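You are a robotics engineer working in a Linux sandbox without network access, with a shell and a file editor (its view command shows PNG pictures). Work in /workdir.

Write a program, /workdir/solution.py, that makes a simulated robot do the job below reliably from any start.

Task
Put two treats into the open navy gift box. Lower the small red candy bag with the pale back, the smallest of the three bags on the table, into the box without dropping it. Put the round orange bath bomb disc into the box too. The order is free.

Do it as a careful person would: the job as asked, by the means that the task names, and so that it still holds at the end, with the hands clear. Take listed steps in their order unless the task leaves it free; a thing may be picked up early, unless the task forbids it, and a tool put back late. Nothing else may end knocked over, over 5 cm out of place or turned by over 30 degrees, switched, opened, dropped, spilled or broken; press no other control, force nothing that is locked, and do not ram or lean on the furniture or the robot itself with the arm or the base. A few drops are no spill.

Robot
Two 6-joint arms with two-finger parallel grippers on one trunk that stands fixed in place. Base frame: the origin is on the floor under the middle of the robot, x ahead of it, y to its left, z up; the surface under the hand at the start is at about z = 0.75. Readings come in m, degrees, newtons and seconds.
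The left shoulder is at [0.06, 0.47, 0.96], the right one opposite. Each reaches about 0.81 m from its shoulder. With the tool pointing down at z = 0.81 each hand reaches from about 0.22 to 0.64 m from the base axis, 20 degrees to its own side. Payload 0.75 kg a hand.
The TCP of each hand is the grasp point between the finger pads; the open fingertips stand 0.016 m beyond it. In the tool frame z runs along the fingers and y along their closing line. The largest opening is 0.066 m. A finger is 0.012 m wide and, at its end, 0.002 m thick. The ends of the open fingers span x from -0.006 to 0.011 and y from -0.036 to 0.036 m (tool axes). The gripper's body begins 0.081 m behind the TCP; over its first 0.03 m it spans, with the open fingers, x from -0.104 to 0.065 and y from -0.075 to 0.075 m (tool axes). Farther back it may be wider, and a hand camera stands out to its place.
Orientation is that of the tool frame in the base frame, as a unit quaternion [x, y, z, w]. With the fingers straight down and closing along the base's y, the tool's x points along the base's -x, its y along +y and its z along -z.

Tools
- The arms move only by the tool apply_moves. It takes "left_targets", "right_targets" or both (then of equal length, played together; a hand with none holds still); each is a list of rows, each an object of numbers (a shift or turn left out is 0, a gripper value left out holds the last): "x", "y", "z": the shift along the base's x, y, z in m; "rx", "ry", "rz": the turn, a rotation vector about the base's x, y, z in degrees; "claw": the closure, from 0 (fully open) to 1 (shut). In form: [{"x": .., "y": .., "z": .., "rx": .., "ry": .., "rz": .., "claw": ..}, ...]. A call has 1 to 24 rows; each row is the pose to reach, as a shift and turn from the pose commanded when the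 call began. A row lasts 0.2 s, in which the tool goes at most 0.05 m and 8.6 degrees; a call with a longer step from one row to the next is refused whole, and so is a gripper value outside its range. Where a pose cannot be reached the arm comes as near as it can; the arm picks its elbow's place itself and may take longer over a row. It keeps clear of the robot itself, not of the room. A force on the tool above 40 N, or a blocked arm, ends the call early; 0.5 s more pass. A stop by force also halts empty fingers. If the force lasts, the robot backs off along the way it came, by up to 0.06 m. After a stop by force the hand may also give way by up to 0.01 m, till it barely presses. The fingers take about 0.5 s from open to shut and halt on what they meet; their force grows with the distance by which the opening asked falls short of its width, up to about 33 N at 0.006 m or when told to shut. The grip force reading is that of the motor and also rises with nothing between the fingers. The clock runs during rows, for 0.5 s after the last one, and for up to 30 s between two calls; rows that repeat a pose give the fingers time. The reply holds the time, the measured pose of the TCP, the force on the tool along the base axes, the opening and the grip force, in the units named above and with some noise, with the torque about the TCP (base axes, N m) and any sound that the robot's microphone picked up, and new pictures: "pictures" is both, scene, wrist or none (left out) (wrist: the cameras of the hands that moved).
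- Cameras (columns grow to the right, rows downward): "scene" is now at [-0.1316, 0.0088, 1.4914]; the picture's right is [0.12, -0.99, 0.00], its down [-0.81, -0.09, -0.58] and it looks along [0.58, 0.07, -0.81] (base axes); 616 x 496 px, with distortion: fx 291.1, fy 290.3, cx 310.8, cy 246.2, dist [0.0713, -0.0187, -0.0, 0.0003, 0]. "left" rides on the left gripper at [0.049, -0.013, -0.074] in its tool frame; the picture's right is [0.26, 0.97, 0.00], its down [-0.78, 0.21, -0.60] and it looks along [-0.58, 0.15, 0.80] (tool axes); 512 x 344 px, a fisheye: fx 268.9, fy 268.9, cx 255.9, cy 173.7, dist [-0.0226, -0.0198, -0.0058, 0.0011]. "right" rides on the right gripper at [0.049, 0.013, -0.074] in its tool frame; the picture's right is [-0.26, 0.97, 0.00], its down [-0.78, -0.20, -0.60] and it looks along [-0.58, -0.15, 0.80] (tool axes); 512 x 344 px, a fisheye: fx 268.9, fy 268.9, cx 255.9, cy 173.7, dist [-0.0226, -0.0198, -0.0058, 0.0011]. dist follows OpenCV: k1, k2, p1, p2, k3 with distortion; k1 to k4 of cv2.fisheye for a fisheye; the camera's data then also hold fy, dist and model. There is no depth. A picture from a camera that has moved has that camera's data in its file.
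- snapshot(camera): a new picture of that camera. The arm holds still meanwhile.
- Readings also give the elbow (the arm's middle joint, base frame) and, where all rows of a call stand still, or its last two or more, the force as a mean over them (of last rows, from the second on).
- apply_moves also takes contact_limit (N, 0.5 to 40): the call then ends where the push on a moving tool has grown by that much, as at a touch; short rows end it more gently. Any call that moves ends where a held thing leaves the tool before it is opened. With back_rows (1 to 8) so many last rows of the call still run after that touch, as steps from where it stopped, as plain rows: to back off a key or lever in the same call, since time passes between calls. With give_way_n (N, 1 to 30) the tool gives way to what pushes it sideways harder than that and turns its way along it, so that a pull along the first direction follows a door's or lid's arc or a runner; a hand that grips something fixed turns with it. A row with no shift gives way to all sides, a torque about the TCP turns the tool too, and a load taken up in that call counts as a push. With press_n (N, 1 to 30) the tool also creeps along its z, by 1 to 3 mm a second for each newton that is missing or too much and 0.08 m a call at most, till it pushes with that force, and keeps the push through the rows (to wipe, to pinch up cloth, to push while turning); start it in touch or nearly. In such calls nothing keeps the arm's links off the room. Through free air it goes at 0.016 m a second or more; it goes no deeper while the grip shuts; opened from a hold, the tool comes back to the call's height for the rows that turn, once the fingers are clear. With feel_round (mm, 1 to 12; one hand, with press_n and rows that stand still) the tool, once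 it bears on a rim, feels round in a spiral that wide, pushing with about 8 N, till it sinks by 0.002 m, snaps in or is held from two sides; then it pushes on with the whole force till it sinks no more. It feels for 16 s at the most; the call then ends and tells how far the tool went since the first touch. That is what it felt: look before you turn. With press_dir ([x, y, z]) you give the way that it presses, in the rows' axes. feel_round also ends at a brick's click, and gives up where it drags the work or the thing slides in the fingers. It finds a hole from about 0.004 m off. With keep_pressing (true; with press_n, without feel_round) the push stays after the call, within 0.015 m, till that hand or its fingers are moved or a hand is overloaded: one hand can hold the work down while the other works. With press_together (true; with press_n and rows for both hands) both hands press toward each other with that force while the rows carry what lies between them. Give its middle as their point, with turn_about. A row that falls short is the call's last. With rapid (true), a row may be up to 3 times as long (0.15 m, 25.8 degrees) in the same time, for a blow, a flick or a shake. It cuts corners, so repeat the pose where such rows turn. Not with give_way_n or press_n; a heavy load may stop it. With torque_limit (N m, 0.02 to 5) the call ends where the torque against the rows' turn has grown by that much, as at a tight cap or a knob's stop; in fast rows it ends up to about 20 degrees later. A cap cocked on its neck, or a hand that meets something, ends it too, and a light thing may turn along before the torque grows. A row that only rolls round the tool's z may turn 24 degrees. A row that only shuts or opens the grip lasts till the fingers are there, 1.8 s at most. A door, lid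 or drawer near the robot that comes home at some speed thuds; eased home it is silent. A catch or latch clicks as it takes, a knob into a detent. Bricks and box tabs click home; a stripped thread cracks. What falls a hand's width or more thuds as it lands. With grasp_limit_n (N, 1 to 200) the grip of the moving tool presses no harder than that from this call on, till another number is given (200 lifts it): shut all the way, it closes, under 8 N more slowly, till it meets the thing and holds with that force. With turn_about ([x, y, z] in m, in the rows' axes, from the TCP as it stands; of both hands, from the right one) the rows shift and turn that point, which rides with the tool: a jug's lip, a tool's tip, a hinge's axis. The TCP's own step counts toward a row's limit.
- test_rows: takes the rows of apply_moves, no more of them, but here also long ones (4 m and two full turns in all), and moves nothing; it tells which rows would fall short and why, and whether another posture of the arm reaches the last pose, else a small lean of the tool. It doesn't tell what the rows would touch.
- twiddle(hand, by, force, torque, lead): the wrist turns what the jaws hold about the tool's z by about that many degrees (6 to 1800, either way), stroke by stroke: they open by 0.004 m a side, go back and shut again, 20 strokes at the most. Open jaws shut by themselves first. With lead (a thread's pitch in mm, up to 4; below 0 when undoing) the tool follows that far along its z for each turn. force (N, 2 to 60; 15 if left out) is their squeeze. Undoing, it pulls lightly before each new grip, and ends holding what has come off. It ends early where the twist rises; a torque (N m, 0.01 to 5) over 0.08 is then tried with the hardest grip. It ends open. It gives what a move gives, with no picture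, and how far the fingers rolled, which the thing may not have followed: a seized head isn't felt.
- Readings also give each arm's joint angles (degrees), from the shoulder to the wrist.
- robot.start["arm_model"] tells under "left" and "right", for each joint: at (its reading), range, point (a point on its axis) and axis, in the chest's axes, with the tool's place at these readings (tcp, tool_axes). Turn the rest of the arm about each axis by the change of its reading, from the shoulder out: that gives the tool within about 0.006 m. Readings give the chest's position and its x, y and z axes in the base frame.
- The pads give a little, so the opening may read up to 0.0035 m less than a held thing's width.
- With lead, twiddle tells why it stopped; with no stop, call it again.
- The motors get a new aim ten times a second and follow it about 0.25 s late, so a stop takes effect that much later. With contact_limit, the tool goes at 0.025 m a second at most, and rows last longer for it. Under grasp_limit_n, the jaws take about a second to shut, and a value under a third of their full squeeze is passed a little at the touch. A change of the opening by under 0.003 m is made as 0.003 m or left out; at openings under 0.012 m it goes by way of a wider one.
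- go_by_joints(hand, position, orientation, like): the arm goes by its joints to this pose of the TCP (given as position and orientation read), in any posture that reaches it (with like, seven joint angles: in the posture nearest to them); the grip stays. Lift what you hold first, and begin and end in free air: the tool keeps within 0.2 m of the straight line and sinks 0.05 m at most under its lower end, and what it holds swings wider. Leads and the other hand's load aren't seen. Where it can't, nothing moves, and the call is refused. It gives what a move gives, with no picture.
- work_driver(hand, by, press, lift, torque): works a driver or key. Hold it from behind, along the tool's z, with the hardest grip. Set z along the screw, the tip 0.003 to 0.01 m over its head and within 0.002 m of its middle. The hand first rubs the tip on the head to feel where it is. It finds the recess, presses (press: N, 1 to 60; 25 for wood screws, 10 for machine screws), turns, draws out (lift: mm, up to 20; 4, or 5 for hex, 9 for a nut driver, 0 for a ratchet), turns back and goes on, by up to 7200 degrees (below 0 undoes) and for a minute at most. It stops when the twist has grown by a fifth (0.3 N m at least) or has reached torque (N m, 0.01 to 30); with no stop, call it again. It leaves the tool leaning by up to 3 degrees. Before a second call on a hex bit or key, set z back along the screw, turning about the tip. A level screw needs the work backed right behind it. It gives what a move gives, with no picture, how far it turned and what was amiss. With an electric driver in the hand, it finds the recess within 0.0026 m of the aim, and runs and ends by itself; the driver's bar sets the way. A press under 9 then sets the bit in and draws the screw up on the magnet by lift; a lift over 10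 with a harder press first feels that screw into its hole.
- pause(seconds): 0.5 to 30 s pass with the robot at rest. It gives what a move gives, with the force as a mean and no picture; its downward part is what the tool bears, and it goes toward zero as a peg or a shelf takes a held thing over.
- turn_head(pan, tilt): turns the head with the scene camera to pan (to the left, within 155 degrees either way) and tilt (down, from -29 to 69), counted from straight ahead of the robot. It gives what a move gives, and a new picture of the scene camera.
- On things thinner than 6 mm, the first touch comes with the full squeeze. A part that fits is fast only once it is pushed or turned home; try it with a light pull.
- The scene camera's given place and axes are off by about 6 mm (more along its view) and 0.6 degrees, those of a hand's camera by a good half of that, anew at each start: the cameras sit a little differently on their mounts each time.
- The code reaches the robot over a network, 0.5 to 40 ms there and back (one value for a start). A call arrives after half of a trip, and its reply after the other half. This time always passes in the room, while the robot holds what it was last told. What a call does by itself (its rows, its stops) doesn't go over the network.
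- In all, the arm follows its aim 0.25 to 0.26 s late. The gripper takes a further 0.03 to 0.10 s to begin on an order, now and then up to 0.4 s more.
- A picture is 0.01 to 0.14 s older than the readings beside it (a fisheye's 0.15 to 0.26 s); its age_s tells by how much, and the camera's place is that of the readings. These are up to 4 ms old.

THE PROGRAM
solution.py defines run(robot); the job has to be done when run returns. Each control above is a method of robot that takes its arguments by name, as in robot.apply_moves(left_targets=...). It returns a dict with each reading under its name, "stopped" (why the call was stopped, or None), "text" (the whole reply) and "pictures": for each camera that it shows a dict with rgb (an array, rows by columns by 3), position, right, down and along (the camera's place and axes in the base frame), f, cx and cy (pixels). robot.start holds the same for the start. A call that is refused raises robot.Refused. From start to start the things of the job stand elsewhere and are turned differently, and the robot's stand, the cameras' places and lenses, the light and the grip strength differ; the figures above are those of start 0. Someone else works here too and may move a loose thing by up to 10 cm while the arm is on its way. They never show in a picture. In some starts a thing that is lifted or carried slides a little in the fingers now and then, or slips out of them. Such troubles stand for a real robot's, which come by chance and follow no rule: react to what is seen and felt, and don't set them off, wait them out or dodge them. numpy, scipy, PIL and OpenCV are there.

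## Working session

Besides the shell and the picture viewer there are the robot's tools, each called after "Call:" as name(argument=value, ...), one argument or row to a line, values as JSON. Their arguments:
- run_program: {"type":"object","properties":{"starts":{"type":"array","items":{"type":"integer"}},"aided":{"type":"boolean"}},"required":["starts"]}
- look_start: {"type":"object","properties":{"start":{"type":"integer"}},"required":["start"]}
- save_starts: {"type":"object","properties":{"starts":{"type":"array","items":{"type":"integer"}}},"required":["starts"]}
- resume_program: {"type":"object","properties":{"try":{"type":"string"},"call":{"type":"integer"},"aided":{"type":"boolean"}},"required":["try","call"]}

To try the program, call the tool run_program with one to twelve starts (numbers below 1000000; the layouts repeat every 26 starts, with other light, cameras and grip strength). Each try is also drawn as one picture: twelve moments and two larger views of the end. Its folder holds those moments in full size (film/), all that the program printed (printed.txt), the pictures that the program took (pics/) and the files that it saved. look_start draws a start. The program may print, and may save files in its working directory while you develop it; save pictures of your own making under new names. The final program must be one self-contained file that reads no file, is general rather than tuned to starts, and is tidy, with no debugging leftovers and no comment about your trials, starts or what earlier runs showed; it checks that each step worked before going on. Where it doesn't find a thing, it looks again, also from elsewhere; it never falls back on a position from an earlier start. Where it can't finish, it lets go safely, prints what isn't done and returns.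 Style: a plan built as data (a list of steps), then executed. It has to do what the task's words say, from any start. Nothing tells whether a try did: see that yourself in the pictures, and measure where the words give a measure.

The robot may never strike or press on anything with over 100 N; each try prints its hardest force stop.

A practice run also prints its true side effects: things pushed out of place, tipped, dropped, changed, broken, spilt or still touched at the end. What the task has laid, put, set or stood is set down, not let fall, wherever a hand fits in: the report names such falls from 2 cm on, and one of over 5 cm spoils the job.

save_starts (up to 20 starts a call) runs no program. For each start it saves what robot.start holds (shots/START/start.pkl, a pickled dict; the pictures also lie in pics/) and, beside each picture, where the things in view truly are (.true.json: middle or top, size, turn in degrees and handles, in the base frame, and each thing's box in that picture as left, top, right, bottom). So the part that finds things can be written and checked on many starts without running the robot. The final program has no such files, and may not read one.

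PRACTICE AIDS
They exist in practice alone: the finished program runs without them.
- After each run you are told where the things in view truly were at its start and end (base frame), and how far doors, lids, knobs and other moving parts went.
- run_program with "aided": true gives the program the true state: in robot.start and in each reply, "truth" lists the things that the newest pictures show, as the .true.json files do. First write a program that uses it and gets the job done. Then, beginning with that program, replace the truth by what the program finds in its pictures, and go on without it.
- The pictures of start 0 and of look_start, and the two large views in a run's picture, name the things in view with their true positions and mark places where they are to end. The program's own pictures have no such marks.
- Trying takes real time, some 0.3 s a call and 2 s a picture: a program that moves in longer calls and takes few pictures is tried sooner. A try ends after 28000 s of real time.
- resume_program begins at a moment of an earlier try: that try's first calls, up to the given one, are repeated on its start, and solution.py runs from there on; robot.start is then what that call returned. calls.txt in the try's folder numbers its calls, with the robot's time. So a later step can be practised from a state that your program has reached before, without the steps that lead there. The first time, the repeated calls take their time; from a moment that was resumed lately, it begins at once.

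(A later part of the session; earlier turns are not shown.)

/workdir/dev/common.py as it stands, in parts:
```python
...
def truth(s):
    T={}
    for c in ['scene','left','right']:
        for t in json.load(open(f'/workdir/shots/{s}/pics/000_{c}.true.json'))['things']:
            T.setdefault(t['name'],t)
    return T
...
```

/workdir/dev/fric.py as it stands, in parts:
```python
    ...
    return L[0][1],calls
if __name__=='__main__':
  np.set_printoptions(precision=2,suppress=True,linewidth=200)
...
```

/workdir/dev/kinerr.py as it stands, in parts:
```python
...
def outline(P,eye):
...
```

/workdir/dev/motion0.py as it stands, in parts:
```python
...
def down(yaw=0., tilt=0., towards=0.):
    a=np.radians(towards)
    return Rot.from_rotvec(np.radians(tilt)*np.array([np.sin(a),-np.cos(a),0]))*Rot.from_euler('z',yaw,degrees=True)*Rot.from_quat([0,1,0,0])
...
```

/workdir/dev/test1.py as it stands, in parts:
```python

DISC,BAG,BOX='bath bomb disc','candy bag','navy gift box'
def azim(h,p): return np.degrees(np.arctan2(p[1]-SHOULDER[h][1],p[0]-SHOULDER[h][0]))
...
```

View /workdir/dev/g0.png

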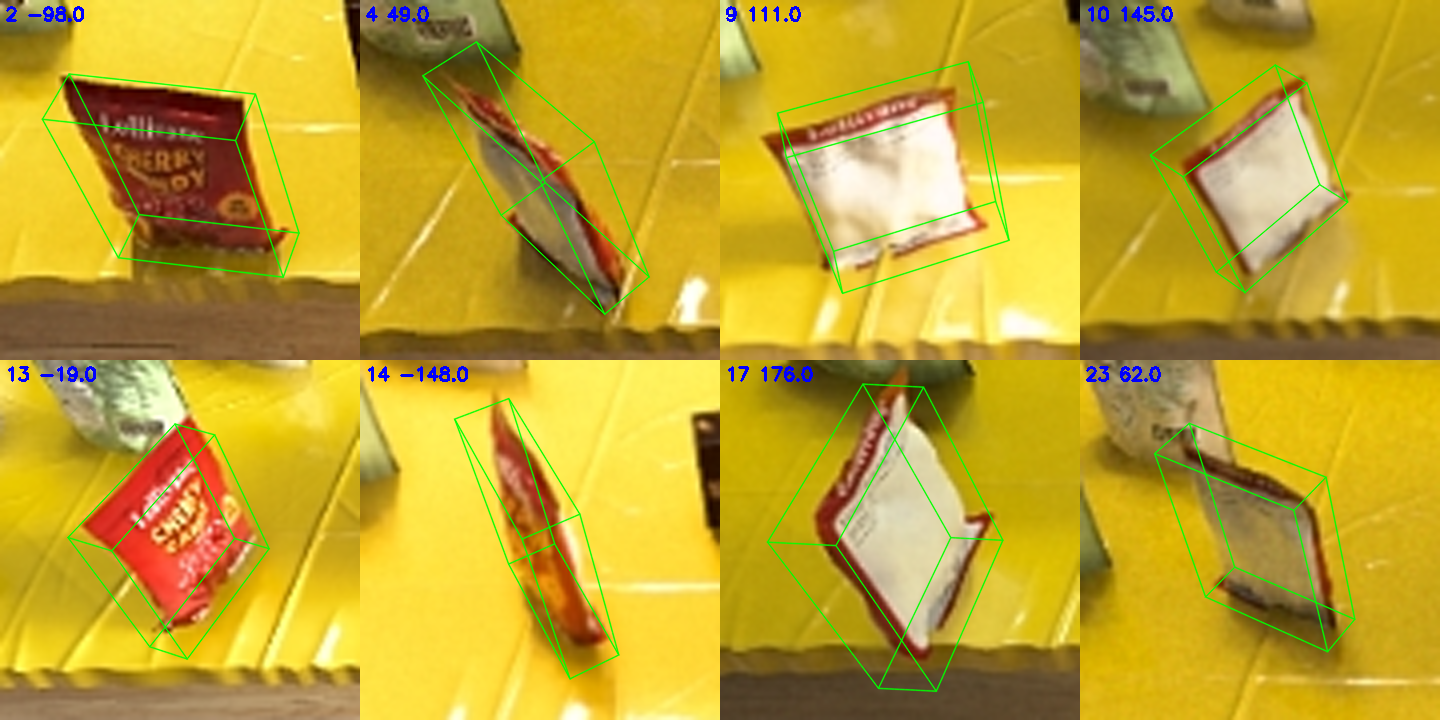

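View /workdir/dev/g1.png

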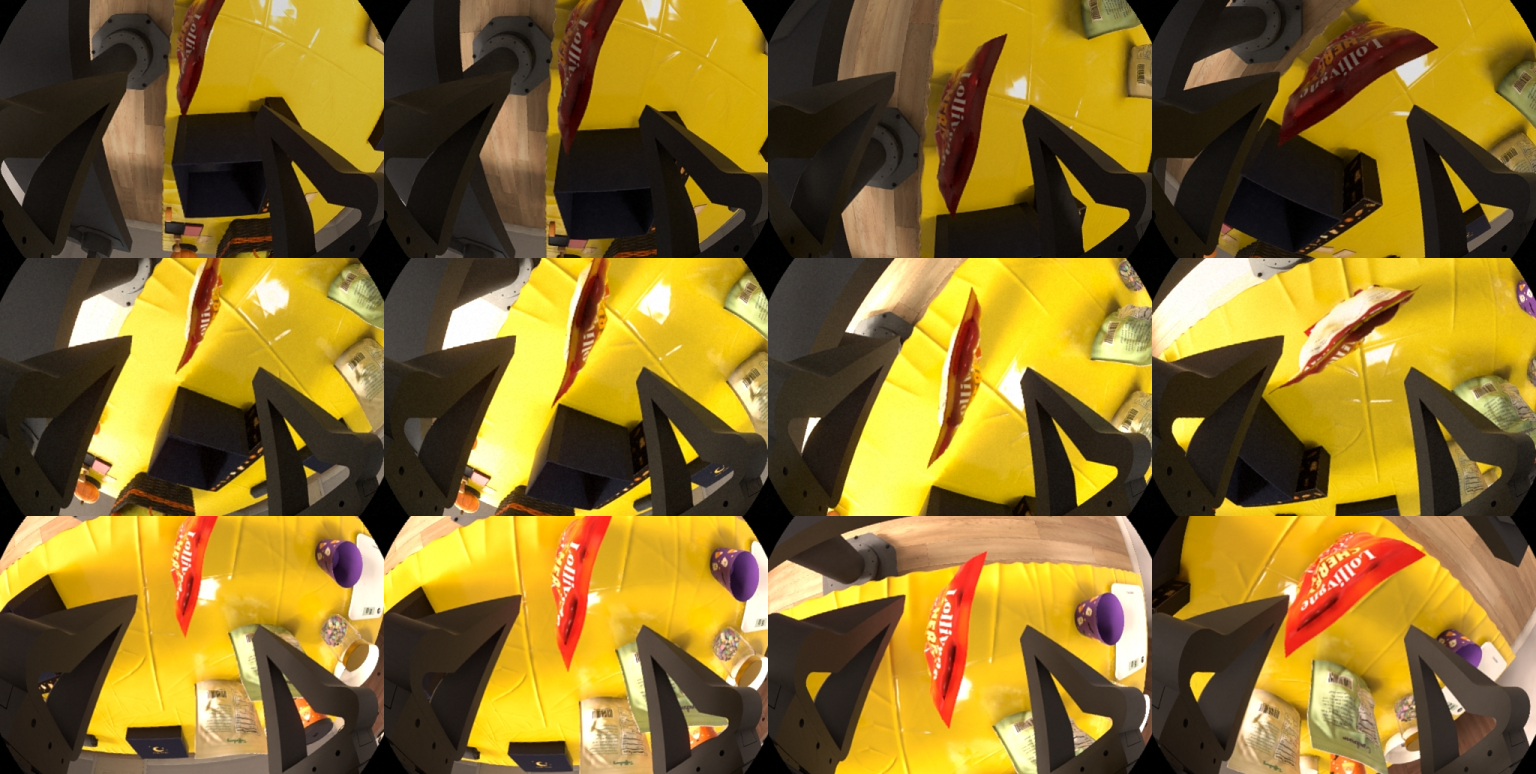

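```bash
mkdir -p /workdir/dev/src; cd /workdir/dev/src; cat > a_base.py <<'EOF'
"""Put the bath bomb disc and the small red candy bag into the open navy gift box.

Poses are 4 x 4 matrices in the base frame, lengths are in m and angles in degrees.
Most functions take whole batches of poses, so that a search can try many at once.
"""
from dataclasses import dataclass, field

import cv2
import numpy as np
from scipy.spatial.transform import Rotation

TABLE = 0.75
BOX_HALF = np.array([0.0865, 0.0785])
BOX_HEIGHT = 0.131
BOX_WALL = 0.004


class Trouble(Exception):
    """A step did not work out."""


# ---------------------------------------------------------------- geometry

def shift(x=0.0, y=0.0, z=0.0):
    step = np.stack(np.broadcast_arrays(x, y, z), -1)
    pose = np.tile(np.eye(4), step.shape[:-1] + (1, 1))
    pose[..., :3, 3] = step
    return pose


def turn(x=0.0, y=0.0, z=0.0):
    """The turn by a rotation vector."""
    vector = np.stack(np.broadcast_arrays(x, y, z), -1)
    pose = np.tile(np.eye(4), vector.shape[:-1] + (1, 1))
    matrices = Rotation.from_rotvec(vector.reshape(-1, 3), degrees=True).as_matrix()
    pose[..., :3, :3] = matrices.reshape(vector.shape + (3,))
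    return pose


def place(pose):
    return pose[..., :3, 3]


def moved(pose, step):
    return shift(*np.moveaxis(np.asarray(step, float), -1, 0)) @ pose


def carry(pose, points):
    """Points given in the pose's own frame, in the frame around it."""
    return points @ np.swapaxes(pose[..., :3, :3], -1, -2) + pose[..., None, :3, 3]


def inverse(pose):
    return np.linalg.inv(pose)


def turn_between(start, end):
    return Rotation.from_matrix(end[:3, :3] @ start[:3, :3].T).as_rotvec(degrees=True)


def between(start, end, share):
    """The poses that lie these shares of the straight way from start to end."""
    share = np.asarray(share, float)[..., None]
    poses = turn(*np.moveaxis(share * turn_between(start, end), -1, 0)) @ start
    poses[..., :3, 3] = place(start) + share * (place(end) - place(start))
    return poses


def heading(pose):
    return np.degrees(np.arctan2(pose[..., 1, 0], pose[..., 0, 0]))


def slope(pose):
    """How far the pose's z axis leans from the vertical, up or down."""
    return np.degrees(np.arccos(np.clip(np.abs(pose[..., 2, 2]), 0, 1)))


def excess(value):
    return np.maximum(value, 0)


def search(cost, low, high, seeds=1500, size=40, rounds=40, start=None):
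    """Differential evolution; cost takes one array for each unknown. Gives the best and its cost."""
    rng = np.random.default_rng(0)
    low, high = np.array(low, float), np.array(high, float)
    crowd = rng.uniform(low, high, (seeds, len(low)))
    if start is not None:
        crowd = np.vstack([np.clip(start, low, high), crowd])
    costs = np.concatenate([cost(*part.T) for part in np.array_split(crowd, 1 + len(crowd) // 200)])
    for _ in range(rounds):
        order = np.argsort(costs)[:size]
        crowd, costs = crowd[order], costs[order]
        leader, one, other = (crowd[rng.integers(n, size=size)] for n in (size // 5, size, size))
        trial = crowd + rng.uniform(0.3, 0.9, (size, 1)) * (leader - crowd + one - other)
        trial = np.clip(np.where(rng.random(trial.shape) < 0.9, trial, crowd), low, high)
        trial_costs = cost(*trial.T)
        better = trial_costs < costs
        crowd[better], costs[better] = trial[better], trial_costs[better]
    return crowd[costs.argmin()], costs.min()


# ---------------------------------------------------------------- the things

def corners(half_x, half_y, *heights):
    return np.array([[i * half_x, j * half_y, z] for z in heights
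                     for i, j in ((-1, -1), (1, -1), (1, 1), (-1, 1))])


def skin(rings, step=0.011):
    """Points along the edges of a body given by four-cornered rings."""
    def line(a, b):
        return np.linspace(a, b, 1 + int(np.ceil(np.linalg.norm(b - a) / step)), endpoint=False)
    rings = np.array(rings, float).reshape(-1, 4, 3)
    edges = [(a, b) for ring in rings for a, b in zip(ring, np.roll(ring, 1, 0))]
    edges += zip(rings[:-1].reshape(-1, 3), rings[1:].reshape(-1, 3))
    points = np.vstack([line(a, b) for a, b in edges])
    return points[np.sort(np.unique(np.round(points / (0.6 * step)), axis=0, return_index=True)[1])]


def wheel(count):
    """The two rims of the disc, whose axis is y."""
    angles = np.linspace(0, 2 * np.pi, count, endpoint=False)
    return np.array([[0.025 * np.sin(a), y, 0.025 * np.cos(a)] for a in angles for y in (-0.008, 0.008)])


@dataclass(frozen=True, eq=False)
class Shape:
    """A thing as it rests on the table. The origin is where it is gripped, y is the closing line."""
    name: str
    outline: np.ndarray         # corners of the hull that a camera sees
    body: np.ndarray            # points that must keep clear of other things
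    height: float               # of the origin over what the thing rests on
    thickness: float = 0.0      # between the fingers
    depth: float = 0.0          # of the origin beyond the TCP when it is held
    most_lean: float = 0.0      # of the tool about the closing line
    most_tilt: float = 0.0      # of the thing as it is let go in the box


BOX = Shape("gift box", corners(*BOX_HALF, 0, BOX_HEIGHT), skin(corners(*BOX_HALF, 0, BOX_HEIGHT)), 0.0)
DISC = Shape("bath bomb disc", np.maximum(wheel(20), [-1, -1, -0.0225]), wheel(12), 0.0225,
             thickness=0.016, depth=0.021, most_lean=45, most_tilt=50)
FLAT_DISC = Shape("bath bomb disc", wheel(20)[:, [0, 2, 1]], wheel(12)[:, [0, 2, 1]], 0.008,
                  thickness=0.05, depth=0.012, most_lean=40, most_tilt=70)
BAG = Shape("candy bag",
            np.vstack([corners(0.063, 0.002, -0.133, 0.035), corners(0.04, 0.018, -0.1, -0.03)]),
            skin(np.vstack([corners(0.065, 0.02, -0.135, -0.05), corners(0.065, 0.004, 0.035)]), 0.016), 0.135,
            thickness=0.012, depth=0.010, most_lean=65, most_tilt=6)


@dataclass
class Thing:
    shape: Shape
    pose: np.ndarray


def resting(shape, x, y, yaw):
    return shift(x, y, TABLE + shape.height) @ turn(z=yaw)


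# ---------------------------------------------------------------- the arms

SIDE = {"left": 1, "right": -1}
UPPER_ARM, FOREARM, WRIST_TO_TCP = 0.3059, 0.3, 0.1997
CRANK = 11.31
LONGEST_REACH = 0.594
JOINT_LOW = np.array([-120, -85, 15, -150, 18, -160])
JOINT_HIGH = np.array([120, 65, 160, 150, 118, 160])
WIDEST = 0.066
DOWN = turn(y=180)


def shoulder(hand):
    return np.array([0.06, 0.47 * SIDE[hand], 0.96])


def wrist(hand, tool):
    """From the shoulder to the wrist's centre."""
    return place(tool) - WRIST_TO_TCP * tool[..., :3, 2] - shoulder(hand)


def bearing(hand, point):
    away = point - shoulder(hand)
    return np.degrees(np.arctan2(away[..., 1], away[..., 0]))


def tool_at(hand, angles):
    swing, lift, bend, roll, pitch, spin = np.moveaxis(angles, -1, 0)
    return (shift(*shoulder(hand)) @ turn(z=swing) @ turn(y=lift + CRANK - 90) @ shift(UPPER_ARM)
            @ turn(y=bend - CRANK) @ shift(FOREARM) @ turn(x=roll) @ turn(y=pitch) @ turn(x=spin)
            @ shift(WRIST_TO_TCP) @ turn(y=90))


def joints_at(hand, tool):
    arm = wrist(hand, tool)
    reach = np.linalg.norm(arm, axis=-1)
    bend = np.arccos(np.clip((reach ** 2 - UPPER_ARM ** 2 - FOREARM ** 2) / (2 * UPPER_ARM * FOREARM), -1, 1))
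    rise = np.arcsin(arm[..., 2] / reach) + np.arctan2(FOREARM * np.sin(bend), UPPER_ARM + FOREARM * np.cos(bend))
    swing, rise, bend = np.degrees([np.arctan2(arm[..., 1], arm[..., 0]), rise, bend])
    m = turn(y=rise - bend) @ turn(z=-swing) @ tool @ turn(y=-90)
    roll, pitch, spin = np.degrees([np.arctan2(m[..., 1, 0], -m[..., 2, 0]), np.arccos(np.clip(m[..., 0, 0], -1, 1)),
                                    np.arctan2(m[..., 0, 1], m[..., 0, 2])])
    return np.stack([swing, 90 - CRANK - rise, bend + CRANK, roll, pitch, spin], -1)


def within_reach(hand, tool):
    """The pose, drawn level towards the shoulder as far as the arm's length asks."""
    arm = wrist(hand, tool)
    level = np.linalg.norm(arm[..., :2], axis=-1)
    too_far = excess(1 - np.sqrt(excess(LONGEST_REACH ** 2 - arm[..., 2] ** 2)) / level)
    return moved(tool, -too_far[..., None] * arm * [1, 1, 0])


def finger_rings(side, opening):
    """Sections of one finger from its tip back to the rail, in the tool frame."""
    sections = [(0.016, -0.004, 0.009, 0.0, 0.002), (-0.033, -0.017, 0.022, 0.003, 0.021),
                (-0.055, -0.024, 0.031, 0.004, 0.025), (-0.08, -0.018, 0.025, 0.005, 0.026)]
    return np.array([[[x, side * (opening / 2 + y), z] for x, y in ((a, c), (b, c), (b, d), (a, d))]
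                     for z, a, b, c, d in sections])


def gripper_parts(hand, opening):
    """Fingers, rail, camera housings, motor and wrist, each as rings in the tool frame."""
    def across(section, *ys):
        return [[[x, y, z] for x, z in section] for y in ys]

    def rail(y, a, b):
        return [[a, y, -0.081], [b, y, -0.081], [b, y, -0.105], [a, y, -0.105]]
    return [finger_rings(-1, opening), finger_rings(1, opening),
            [rail(-0.075, -0.016, 0.024), rail(0, -0.034, 0.041), rail(0.075, -0.016, 0.024)],
            across([(-0.102, -0.097), (-0.06, -0.114), (-0.07, -0.14), (-0.112, -0.122)], -0.022, 0.022),
            across([(-0.06, -0.114), (-0.03, -0.1), (-0.03, -0.12), (-0.06, -0.125)], -0.015, 0.015),
            across([(0.03, -0.082), (0.056, -0.069), (0.066, -0.081), (0.056, -0.092)],
                   -0.004 * SIDE[hand], -0.024 * SIDE[hand]),
            corners(0.03, 0.025, -0.11, -0.22)]


def gripper_points(hand, opening):
    return np.vstack([skin(part) for part in gripper_parts(hand, opening)])
EOF
cat > c_plan.py <<'EOF'


# ---------------------------------------------------------------- choosing poses
# Costs count roughly in millimetres: of fall, of missing clearance and of overreach.

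RELAY_COST = 22
PASSING_GAP = 0.018
LEANS = np.arange(-65, 66, 5.0)


def strain(hand, tool):
    angles = joints_at(hand, tool)
    reach = 1000 * np.linalg.norm(wrist(hand, tool), axis=-1)
    return (2 * excess(np.maximum(JOINT_LOW - angles, angles - JOINT_HIGH)).sum(-1)
            + 0.25 * excess(reach - 570) + 4 * excess(reach - 1000 * LONGEST_REACH))


def gaps(thing, pose, points):
    """Distances from carried points to a thing. Room above the box's rim counts double."""
    x, y, z = np.moveaxis(carry((inverse(thing.pose) @ pose).astype("f4"), points.astype("f4")), -1, 0)
    half_x, half_y, top = thing.shape.body.max(0).tolist()
    beside = np.maximum(np.abs(x) - half_x, np.abs(y) - half_y)
    if thing.shape is BOX:
        return np.sqrt((beside + BOX_WALL / 2) ** 2 + 4 * excess(z - top) ** 2) - BOX_WALL / 2
    return np.maximum(beside, z - top)


def crowding(distances):
    """The cost of coming this near; distances are by candidate, pose and point."""
    nearest = 1000 * distances.min((1, 2))
    return 0.35 * excess(25 - nearest) + 2.5 * excess(9 - nearest) + 100 * excess(0.005 - distances).sum((1, 2))


def grip_pose(shape, lean, flip=0, tip=0):
    """The tool in the frame of the thing that it grips."""
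    return turn(z=flip) @ turn(x=tip) @ turn(y=lean) @ DOWN @ shift(z=-shape.depth)


def standoff(shape):
    return shape.outline[:, 2].max() + 0.036 - shape.depth


@dataclass
class Grasp:
    lean: float
    flip: float
    tip: float
    opening: float
    cost: float


def grasps(scene, hand, treat, leans):
    """For each lean, the best way to come at the treat."""
    shape, best = treat.shape, {}
    lean, flip, tip = (a.ravel() for a in np.meshgrid(leans, [0, 180], [0, -8, 8, -16, 16, -24, 24]))
    way = (treat.pose @ grip_pose(shape, lean, flip, tip))[:, None] @ shift(z=np.linspace(0, -standoff(shape), 3))
    base = strain(hand, way).max(1) + 0.5 * np.abs(tip) + 0.12 * np.abs(lean) + 100 * (np.abs(lean) > shape.most_lean)
    for narrowed in (0, 0.3, 0.55):
        opening = WIDEST - narrowed * (WIDEST - shape.thickness)
        costs = base + 12 * narrowed + scene.crowding(way, gripper_points(hand, opening), but=treat)
        for row in zip(lean, flip, tip, [opening] * len(costs), costs):
            if row[0] not in best or row[-1] < best[row[0]].cost:
                best[row[0]] = Grasp(*row)
    return [best[key] for key in leans]


def let_go_opening(shape):
    return min(WIDEST, shape.thickness + 0.013)


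def way_in(shape, outward, yaw, tilt_x, tilt_y, u, v, fall, swing, back, shares):
    """Poses of a treat in the box's frame, from where it is let go (share 0) to above the rim (share 1).

    On the way up it leans by swing and comes nearer to the shoulder by back."""
    shares = np.asarray(shares, float)
    cos, sin = np.cos(np.radians(outward)), np.sin(np.radians(outward))
    yaw, tilt_x, tilt_y, u, v, fall, swing, back = (
        np.asarray(a)[..., None] for a in (yaw, tilt_x, tilt_y, u, v, fall, swing, back))
    attitude = turn(shares * swing * sin, -shares * swing * cos) @ turn(tilt_x, tilt_y) @ turn(z=yaw)
    foot = 0 if shape.most_tilt > 45 else shape.height
    attitude = attitude @ shift(z=foot)
    lowest = carry(attitude, shape.body)[..., 2].min(-1)
    level = (1 - shares) * (BOX_WALL + fall) + shares * (BOX_HEIGHT + PASSING_GAP)
    return shift(u - shares * back * cos, v - shares * back * sin, level - lowest) @ attitude


@dataclass
class Insertion:
    hand: str
    lean: float
    outward: float
    settings: np.ndarray
    cost: float

    def poses(self, shape, shares):
        return way_in(shape, self.outward, *self.settings, shares)


def insertion(scene, hand, shape, grasp_costs=None, grip=None, like=None):
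    """The best way into the box, for a given grip or with the best lean by the grasp costs."""
    box, gripper = scene.box, gripper_points(hand, let_go_opening(shape))
    outward = bearing(hand, place(box.pose)) - heading(box.pose)
    shares = np.array([0, 0.12, 0.25, 0.45, 0.7, 1])

    def cost(lean, *settings):
        _, tilt_x, tilt_y, _, _, fall, swing, back = settings
        inside = way_in(shape, outward, *settings, shares)
        way = box.pose @ inside
        tools = way @ (grip_pose(shape, lean)[:, None] if grip is None else grip)
        total = 1000 * (fall + 2 * excess(fall - 0.016)) + strain(hand, tools[:, [0, 3, 5]]).max(1)
        total += scene.crowding(tools, gripper, but=scene.treats.get(shape.name))
        total += scene.crowding(way, shape.body, but=scene.treats.get(shape.name), clutter=False)
        total += 2000 * excess(np.abs(carry(inside[:, 0], shape.body[::3])[..., :2]) - BOX_HALF).max((1, 2))
        total += (3 * np.hypot(tilt_x, tilt_y) + 6 * np.abs(swing)) / max(shape.most_tilt, 15) + 30 * np.abs(back)
        if shape is not BAG:
            across = carry(inside[:, 0], shape.body)[..., 1]
            total += 300 * excess(0.012 - np.maximum(across.min(1), -across.max(1)))
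        return total if grasp_costs is None else total + np.interp(lean, LEANS, grasp_costs)

    lean, tilt = shape.most_lean * (grip is None), shape.most_tilt
    low = np.array([-lean, -180, -tilt, -tilt, -0.06, -0.055, 0, -5, -0.01])
    high = np.array([lean, 180, tilt, tilt, 0.06, 0.055, 0 if shape is BAG else 0.06, 22, 0.08])
    if shape is BAG:
        low[4], high[4], high[8] = -0.02, 0.02, 0.03
    found = []
    for yaw in (range(-180, 180, 90) if like is None else [like.settings[0] - 55]):
        low[1], high[1] = yaw - 10, yaw + 110
        found.append(search(cost, low, high, seeds=400, size=30, rounds=60,
                            start=None if like is None else np.r_[0, like.settings]))
    best, best_cost = min(found, key=lambda result: result[1])
    return Insertion(hand, 5 * round(best[0] / 5), outward, best[1:], best_cost)
EOF
cat > b_scene0.py <<'EOF'


@dataclass
class Scene:
    box: Thing
    treats: dict
    def crowding(self, poses, points, but=None, clutter=True):
        things=[self.box]+[t for t in self.treats.values() if t is not but]
        return sum(crowding(gaps(t,poses,points)) for t in things)
EOF
cd ..; cat > t_plan.py <<'EOF'
import sys,time
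from common import truth
exec(''.join(open('src/'+f).read() for f in('a_base.py','b_scene0.py','c_plan.py')))
np.set_printoptions(precision=3,suppress=True,linewidth=200)
def scene_of(s):
    T=truth(s); mk=lambda sh,n:Thing(sh,resting(sh,*T[n]['centre'][:2],T[n]['yaw']))
    return Scene(mk(BOX,'navy gift box'),{DISC.name:mk(DISC,'bath bomb disc'),BAG.name:mk(BAG,'candy bag')})
def report(sc,ins,shape):
    way=sc.box.pose@ins.poses(shape,np.linspace(0,1,15)); tools=way@grip_pose(shape,ins.lean)
    g=gaps(sc.box,tools,gripper_points(ins.hand,let_go_opening(shape))).min(); g2=gaps(sc.box,way,shape.body).min()
    return f"{ins.hand[0]} cost {ins.cost:5.1f} lean {ins.lean:3.0f} tilt {slope(tools[0]):3.0f} set {ins.settings[:3].round()} {(ins.settings[3:6]*1000).round()} {ins.settings[6]:.0f} {ins.settings[7]*1000:.0f} gap {g*1000:.0f} {g2*1000:.0f} reach {np.linalg.norm(wrist(ins.hand,tools),axis=-1).max():.3f} q {joints_at(ins.hand,tools[0])[3:].round()}"
if __name__=='__main__':
  print(len(gripper_points('left',.03)),len(BAG.body))
  q=np.array([20,10,80,30,60,-100.]); print(joints_at('left',tool_at('left',q)))
  for s in map(int,sys.argv[1:]):
    sc=scene_of(s); t=time.time()
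    G=grasps(sc,'right',sc.treats[DISC.name],LEANS); g=min(G,key=lambda g:g.cost); t1=time.time()
    r=insertion(sc,'right',DISC,[x.cost for x in G]); t2=time.time()
    l=insertion(sc,'left',DISC,.12*np.abs(LEANS))
    print(s,'grasp',g,f'{t1-t:.1f} {t2-t1:.1f}'); print('  ',report(sc,r,DISC)); print('  ',report(sc,l,DISC))
    b=l if l.cost+g.cost+RELAY_COST<r.cost else r
    sc.treats[DISC.name]=Thing(DISC,sc.box.pose@shift(*b.settings[3:5],.027)@turn(z=b.settings[0]))
    G=grasps(sc,'left',sc.treats[BAG.name],LEANS); r=insertion(sc,'left',BAG,[x.cost for x in G]); print('   BAG',report(sc,r,BAG),G[int((r.lean+65)/5)],flush=True)
EOF
python3 t_plan.py 2 0 5 10 22 18 | sed 's/np.float64//g; s/np.int64//g'
```

```text
532 115
[  20.   10.   80.   30.   60. -100.]
2 grasp Grasp(lean=(0.0), flip=(0), tip=(0), opening=0.066, cost=(0.0)) 0.1 0.7
   r cost  11.5 lean  10 tilt  18 set [179. -13.  -3.] [-16. -35.   0.] 4 12 gap 8 26 reach 0.581 q [  3.  59. 126.]
   l cost   4.4 lean   0 tilt   9 set [-0.  9.  1.] [31. 33.  0.] 2 1 gap 15 26 reach 0.570 q [  -9.   73. -146.]
   BAG l cost   4.9 lean -20 tilt  20 set [180.  -0.   0.] [-0. 35.  0.] 0 0 gap 25 17 reach 0.566 q [-12.  55.  35.] Grasp(lean=(-20.0), flip=(0), tip=(0), opening=0.066, cost=(2.4))
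0 grasp Grasp(lean=(0.0), flip=(0), tip=(0), opening=0.066, cost=(0.0)) 0.0 0.6
   r cost  45.0 lean   0 tilt  38 set [-20. -31. -22.] [ 14. -30.   0.] 5 1 gap -1 24 reach 0.573 q [ -3.  32. -30.]
   l cost   6.4 lean   0 tilt   8 set [7. 8. 3.] [30. 29.  0.] 9 -0 gap 12 26 reach 0.571 q [  -8.   77. -148.]
   BAG l cost   7.4 lean -40 tilt  40 set [180.  -0.  -0.] [ -0. -30.   0.] 0 0 gap 28 17 reach 0.568 q [-39.  46.  67.] Grasp(lean=(-40.0), flip=(0), tip=(0), opening=0.066, cost=(4.8))
5 grasp Grasp(lean=(0.0), flip=(0), tip=(0), opening=0.066, cost=(0.0)) 0.0 0.7
   r cost  52.7 lean   0 tilt  38 set [176. -34. -17.] [-10. -29.   0.] 0 34 gap -2 25 reach 0.588 q [-14.  39. 143.]
   l cost   6.7 lean   0 tilt  13 set [90.  3. 12.] [-38.  25.   0.] 7 0 gap 21 25 reach 0.567 q [-11.  64. 130.]
   BAG l cost   9.9 lean -30 tilt  31 set [180.  -2.   1.] [ -1. -39.   0.] -0 -0 gap 26 16 reach 0.575 q [-27.  51.  60.] Grasp(lean=(-30.0), flip=(0), tip=(0), opening=0.066, cost=(3.5999999999999996))
10 grasp Grasp(lean=(0.0), flip=(180), tip=(0), opening=0.066, cost=(0.0)) 0.0 0.7
   r cost  61.5 lean  15 tilt  64 set [ 90. -49.  -1.] [-0. 41.  0.] 2 -1 gap 1 9 reach 0.557 q [-87.  38. -70.]
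   l cost  52.5 lean   0 tilt  29 set [  2. -20.  21.] [ 3. -8.  4.] 7 1 gap -2 49 reach 0.595 q [   3.   52. -144.]
   BAG l cost  13.2 lean  65 tilt  67 set [ 7. -6.  1.] [ -1. -33.   0.] 1 1 gap 27 14 reach 0.570 q [-82.  38. -75.] Grasp(lean=(65.0), flip=(0), tip=(0), opening=0.066, cost=(7.8))
22 grasp Grasp(lean=(-45.0), flip=(180), tip=(0), opening=0.0385, cost=(20.708245277404785)) 0.0 0.7
   r cost  58.4 lean -45 tilt  38 set [-15. -14.  14.] [ 31. -19.   0.] 5 0 gap 1 26 reach 0.570 q [ 18.  33. -55.]
   l cost   5.2 lean   0 tilt  11 set [  0. -10.   4.] [ -5. -34.   0.] 1 21 gap 14 28 reach 0.567 q [   7.   63. -150.]
   BAG l cost   4.8 lean  20 tilt  20 set [ 0. -0.  0.] [-0. 37.  0.] 0 0 gap 25 17 reach 0.562 q [ -13.   55. -140.] Grasp(lean=(20.0), flip=(0), tip=(0), opening=0.066, cost=(2.4))
18 grasp Grasp(lean=(0.0), flip=(0), tip=(0), opening=0.066, cost=(0.0)) 0.0 0.7
   r cost  57.6 lean   0 tilt  30 set [-183.  -28.  -11.] [-28.  42.   0.] 7 -3 gap -1 14 reach 0.571 q [ -8.  42. 131.]
   l cost  41.6 lean  -5 tilt  43 set [-170.  -24.   30.] [-30. -21.   0.] 4 1 gap -1 26 reach 0.572 q [-6. 26. 34.]
   BAG l cost  10.8 lean  60 tilt  60 set [11.  0.  0.] [ -0. -16.   0.] -0 0 gap 38 15 reach 0.570 q [-70.  34. -93.] Grasp(lean=(60.0), flip=(0), tip=(0), opening=0.066, cost=(7.199999999999999))
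```

```bash
cd /workdir/dev; python3 - <<'EOF'
p='src/c_plan.py'; s=open(p).read()
s=s.replace("    return 0.35 * excess(25 - nearest) + 2.5 * excess(9 - nearest) + 100 * excess(0.005 - distances).sum((1, 2))",
"    return (0.35 * excess(25 - nearest) + 2 * excess(10 - nearest) + 8 * excess(6 - nearest)\n            + 300 * excess(0.006 - distances).sum((1, 2)))")
s=s.replace("seeds=400, size=30, rounds=60","seeds=800, size=40, rounds=100")
open(p,'w').write(s)
EOF
python3 t_plan.py 0 3 4 5 6 7 9 10 11 13 16 17 18 19 20 22 23 25 | sed 's/np.float64//g; s/np.int64//g; s/Grasp//; s/opening=//; s/cost=//' | cut -c1-170
```

```text
532 115
[  20.   10.   80.   30.   60. -100.]
0 grasp (lean=(0.0), flip=(0), tip=(0), 0.066, (0.0)) 0.1 1.5
   r cost  38.8 lean  -5 tilt  13 set [ 89. -17.  -3.] [-30.  25.  16.] 8 -7 gap 8 25 reach 0.598 q [  -6.   74. -139.]
   l cost   5.6 lean   0 tilt  11 set [ 3. 10.  5.] [27. 33.  0.] 7 0 gap 13 30 reach 0.570 q [ -11.   76. -143.]
   BAG l cost   7.2 lean  40 tilt  40 set [ 0. -0.  0.] [ -0. -22.   0.] 0 0 gap 36 17 reach 0.564 q [ -39.   45. -113.] (lean=(40.0), flip=(0), tip=(0), 0.066, (4.8))
3 grasp (lean=(0.0), flip=(0), tip=(0), 0.066, (0.0)) 0.0 1.5
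   r cost  17.7 lean   0 tilt  24 set [ 58. -17. -16.] [ 36. -21.   0.] 5 6 gap 9 26 reach 0.590 q [   2.   55. -109.]
   l cost   4.9 lean   0 tilt  10 set [ 0. -9.  2.] [ 30. -33.   0.] 6 4 gap 15 25 reach 0.570 q [   8.   67. -151.]
   BAG l cost  10.7 lean  20 tilt  26 set [0. 1. 6.] [-6. 43.  0.] -0 -0 gap 25 11 reach 0.564 q [ -18.   51. -139.] (lean=(20.0), flip=(0), tip=(0), 0.066, (2.4))
4 grasp (lean=(0.0), flip=(180), tip=(0), 0.066, (0.0)) 0.0 1.5
   r cost  51.1 lean  -5 tilt  15 set [ 90. -19.  -6.] [-26.  25.  19.] 6 2 gap 6 24 reach 0.597 q [  -5.   71. -136.]
   l cost   5.1 lean   0 tilt  10 set [-180.  -10.    2.] [-12. -33.   0.] 5 1 gap 15 29 reach 0.570 q [ 8. 65. 31.]
   BAG l cost   4.2 lean  15 tilt  15 set [ 0. -0.  0.] [-0. 37.  0.] 0 0 gap 25 17 reach 0.565 q [ -10.   60. -142.] (lean=(15.0), flip=(0), tip=(0), 0.066, (1.799999999
5 grasp (lean=(0.0), flip=(0), tip=(0), 0.066, (0.0)) 0.0 1.4
   r cost  85.7 lean  15 tilt  24 set [ 94.  -6. -11.] [-19.  16.  29.] 3 11 gap 6 28 reach 0.596 q [  -6.   61. -139.]
   l cost   4.4 lean   0 tilt   9 set [ 0. -9.  1.] [ 32. -32.   0.] 3 0 gap 15 25 reach 0.570 q [   7.   64. -144.]
   BAG l cost   5.0 lean  20 tilt  20 set [-0. -0.  0.] [-0. 37.  0.] 0 0 gap 25 17 reach 0.569 q [ -15.   57. -136.] (lean=(20.0), flip=(180), tip=(0), 0.066, (2.4))
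6 grasp (lean=(-20.0), flip=(0), tip=(0), 0.066, (2.4)) 0.0 1.5
   r cost 169.1 lean -25 tilt  75 set [ 14. -24. -49.] [-48.  36.   1.] 0 -0 gap 1 10 reach 0.567 q [ 102.   46. -155.]
   l cost   4.0 lean   0 tilt   9 set [ 0. -9.  0.] [  4. -32.   0.] 0 0 gap 15 31 reach 0.519 q [   8.   52. -141.]
   BAG l cost   2.6 lean   0 tilt   0 set [-180.    0.   -0.] [-0. 29.  0.] 0 -0 gap 33 17 reach 0.549 q [-0. 70. 41.] (lean=(0.0), flip=(0), tip=(0), 0.066, (0.0))
7 grasp (lean=(-5.0), flip=(180), tip=(0), 0.066, (0.6)) 0.0 1.4
   r cost   8.7 lean  -5 tilt  16 set [ 89.  -4. -16.] [42. 25.  0.] 7 0 gap 18 25 reach 0.570 q [  15.   67. -155.]
   l cost  46.9 lean   0 tilt  29 set [ -5. -16.  25.] [ -4. -34.  18.] 16 34 gap 6 25 reach 0.599 q [   2.   55. -146.]
   BAG l cost  14.0 lean  60 tilt  63 set [ 0. -1.  3.] [ -3. -40.   0.] 0 8 gap 25 14 reach 0.565 q [-75.  35. -86.] (lean=(60.0), flip=(0), tip=(0), 0.066, (7.199999999
9 grasp (lean=(0.0), flip=(0), tip=(0), 0.066, (0.0)) 0.0 1.4
   r cost   8.7 lean   0 tilt  16 set [181. -13. -10.] [-19. -36.   0.] 3 16 gap 10 25 reach 0.577 q [  4.  59. 112.]
   l cost  71.1 lean   0 tilt  26 set [-0. -4. 26.] [19. 22. 27.] 3 10 gap 4 32 reach 0.590 q [ -12.   57. -144.]
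   BAG l cost   9.6 lean  60 tilt  60 set [0. 0. 0.] [-0. 32.  0.] -0 0 gap 24 17 reach 0.565 q [-72.  32. -92.] (lean=(60.0), flip=(0), tip=(0), 0.066, (7.19999999999999
10 grasp (lean=(0.0), flip=(180), tip=(0), 0.066, (0.0)) 0.0 1.4
   r cost 158.0 lean   0 tilt  33 set [176. -32.  -7.] [-36.  41.  15.] 6 -2 gap -1 14 reach 0.577 q [-15.  44. 136.]
   l cost  69.5 lean -20 tilt  21 set [-1. -6. 40.] [24. 18. 25.] 7 -3 gap 6 33 reach 0.597 q [  -9.   66. -135.]
   BAG l cost  15.5 lean  65 tilt  65 set [-0. -1.  0.] [-0. 18.  0.] 0 0 gap 28 17 reach 0.570 q [-78.  45. -79.] (lean=(65.0), flip=(0), tip=(0), 0.066, (7.8))
11 grasp (lean=(-5.0), flip=(180), tip=(0), 0.066, (0.6)) 0.0 1.4
   r cost  74.8 lean -10 tilt  21 set [ 89. -30.  -8.] [-24.  17.  25.] 6 2 gap 6 32 reach 0.598 q [  -9.   66. -133.]
   l cost   4.2 lean   0 tilt   9 set [180.  -9.   1.] [ -0. -33.   0.] 1 0 gap 15 30 reach 0.570 q [ 8. 62. 32.]
   BAG l cost   8.8 lean -10 tilt  10 set [-180.   -0.    0.] [-0. 37.  0.] 0 0 gap 25 17 reach 0.571 q [-6. 65. 37.] (lean=(-10.0), flip=(0), tip=(0), 0.066, (6.19686574
13 grasp (lean=(-10.0), flip=(180), tip=(0), 0.066, (1.5128990232944488)) 0.0 1.4
   r cost  11.0 lean  15 tilt  17 set [179. -13.   4.] [-17. -36.   0.] 4 14 gap 10 26 reach 0.578 q [  2.  59. 126.]
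   l cost   4.1 lean   0 tilt   9 set [ 0. -9.  1.] [ 32. -32.   0.] 0 0 gap 15 26 reach 0.569 q [   8.   62. -154.]
   BAG l cost   4.7 lean  15 tilt  15 set [0. 0. 0.] [-0. 37.  0.] -0 0 gap 25 17 reach 0.577 q [  -8.   61. -149.] (lean=(15.0), flip=(0), tip=(0), 0.066, (1.79999999999
16 grasp (lean=(0.0), flip=(180), tip=(-8), 0.066, (4.0)) 0.0 1.4
   r cost 113.2 lean   0 tilt  31 set [ 91. -29. -11.] [-20.   8.  36.] 6 -0 gap 6 41 reach 0.594 q [  -8.   53. -145.]
   l cost  35.9 lean  -5 tilt  23 set [14.  0. 28.] [ 0. 24. 16.] 8 -8 gap 8 37 reach 0.599 q [ -17.   69. -148.]
   BAG l cost  11.7 lean  60 tilt  61 set [ 3. -6.  1.] [ -1. -36.   0.] 0 -0 gap 36 16 reach 0.570 q [-73.  39. -81.] (lean=(60.0), flip=(0), tip=(0), 0.066, (7.19999999
17 grasp (lean=(25.0), flip=(180), tip=(-8), 0.066, (7.0)) 0.0 1.4
   r cost 162.9 lean -25 tilt  74 set [-102.  -49.  -20.] [-44.  40.   0.] 0 0 gap 1 10 reach 0.541 q [-109.   46.  159.]
   l cost   4.7 lean   0 tilt   9 set [-180.   -9.    1.] [ -0. -33.   0.] 5 2 gap 15 30 reach 0.570 q [ 7. 65. 39.]
   BAG l cost   4.5 lean  15 tilt  15 set [-0. -0.  0.] [-0. 37.  0.] -0 0 gap 25 17 reach 0.572 q [ -11.   62. -133.] (lean=(15.0), flip=(180), tip=(0), 0.066, (1.799999
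18 grasp (lean=(0.0), flip=(0), tip=(0), 0.066, (0.0)) 0.0 1.4
   r cost 155.5 lean   0 tilt  31 set [ -2. -30.  -5.] [-37.  41.  12.] 6 -2 gap -0 14 reach 0.572 q [-18.  46. -44.]
   l cost  41.4 lean  -5 tilt  17 set [-1. -4. 22.] [33. 22. 17.] 9 -8 gap 3 25 reach 0.589 q [  -9.   66. -136.]
   BAG l cost  12.9 lean  65 tilt  67 set [ 2. -5.  2.] [ -2. -38.   0.] 0 8 gap 25 14 reach 0.570 q [-80.  44. -76.] (lean=(65.0), flip=(0), tip=(0), 0.066, (7.8))
19 grasp (lean=(0.0), flip=(0), tip=(0), 0.066, (0.0)) 0.0 1.4
   r cost  36.8 lean   0 tilt  28 set [ 86. -24. -15.] [ 30. -12.  16.] 4 4 gap 10 38 reach 0.594 q [  -1.   53. -142.]
   l cost  35.9 lean  15 tilt  22 set [12.  6.  8.] [-0. 24. 16.] 5 3 gap 9 36 reach 0.602 q [ -16.   71. -153.]
   BAG l cost  16.3 lean  45 tilt  48 set [-0.  2.  3.] [ 1. 44.  0.] 0 -0 gap 25 11 reach 0.571 q [ -49.   41. -111.] (lean=(45.0), flip=(0), tip=(0), 0.066, (5.39999999
20 grasp (lean=(0.0), flip=(0), tip=(0), 0.066, (0.0)) 0.0 1.3
   r cost  59.9 lean   0 tilt  22 set [ 90. -21.  -4.] [-30.  19.  21.] 4 8 gap 3 27 reach 0.589 q [ -10.   61. -141.]
   l cost  17.0 lean   0 tilt  19 set [ -3. -13.  14.] [  8. -36.   4.] 7 4 gap 10 25 reach 0.598 q [   2.   64. -140.]
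   BAG l cost   7.8 lean  45 tilt  45 set [ 0. -0.  0.] [-0. 34.  0.] 0 0 gap 25 17 reach 0.564 q [ -46.   41. -110.] (lean=(45.0), flip=(0), tip=(0), 0.066, (5.399999999
22 grasp (lean=(-45.0), flip=(180), tip=(0), 0.0385, (22.162939071655273)) 0.0 1.3
   r cost  58.5 lean -10 tilt  13 set [-178.   -3.  -23.] [-30.  20.  16.] 5 8 gap 8 24 reach 0.594 q [  8.  73. 124.]
   l cost   4.2 lean   0 tilt   9 set [ 0. -9.  0.] [ 30. -32.   0.] 2 1 gap 15 27 reach 0.570 q [   8.   63. -149.]
   BAG l cost   4.7 lean  20 tilt  20 set [ 0. -0.  0.] [-0. 37.  0.] 0 0 gap 25 17 reach 0.563 q [ -13.   55. -140.] (lean=(20.0), flip=(0), tip=(0), 0.066, (2.4))
23 grasp (lean=(-25.0), flip=(180), tip=(-8), 0.066, (7.8383429646492)) 0.0 1.4
   r cost  15.7 lean -25 tilt  14 set [ 87. -23. -13.] [41. 25.  0.] 7 -1 gap 20 25 reach 0.571 q [  14.   69. -154.]
   l cost  47.8 lean  20 tilt  21 set [ 0. -3.  0.] [29. 23. 19.] 7 -4 gap 2 29 reach 0.586 q [  -8.   60. -149.]
   BAG l cost  14.0 lean  65 tilt  66 set [ 0. -3.  1.] [ -1. -38.   0.] 0 0 gap 25 16 reach 0.569 q [-83.  34. -78.] (lean=(65.0), flip=(0), tip=(0), 0.066, (7.8))
25 grasp (lean=(0.0), flip=(0), tip=(0), 0.066, (0.0)) 0.0 1.4
   r cost 156.0 lean -30 tilt  76 set [-100.  -46.  -19.] [-45.  40.   0.] -0 0 gap 2 11 reach 0.536 q [-111.   49.  159.]
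   l cost   4.3 lean   0 tilt  10 set [  0. -10.   3.] [ 27. -34.   0.] 0 0 gap 15 28 reach 0.570 q [   6.   58. -140.]
   BAG l cost   4.8 lean  20 tilt  20 set [ 0.  0. -0.] [ 0. 37.  0.] 0 -0 gap 25 17 reach 0.564 q [ -16.   57. -130.] (lean=(20.0), flip=(0), tip=(0), 0.066, (2.4))
```

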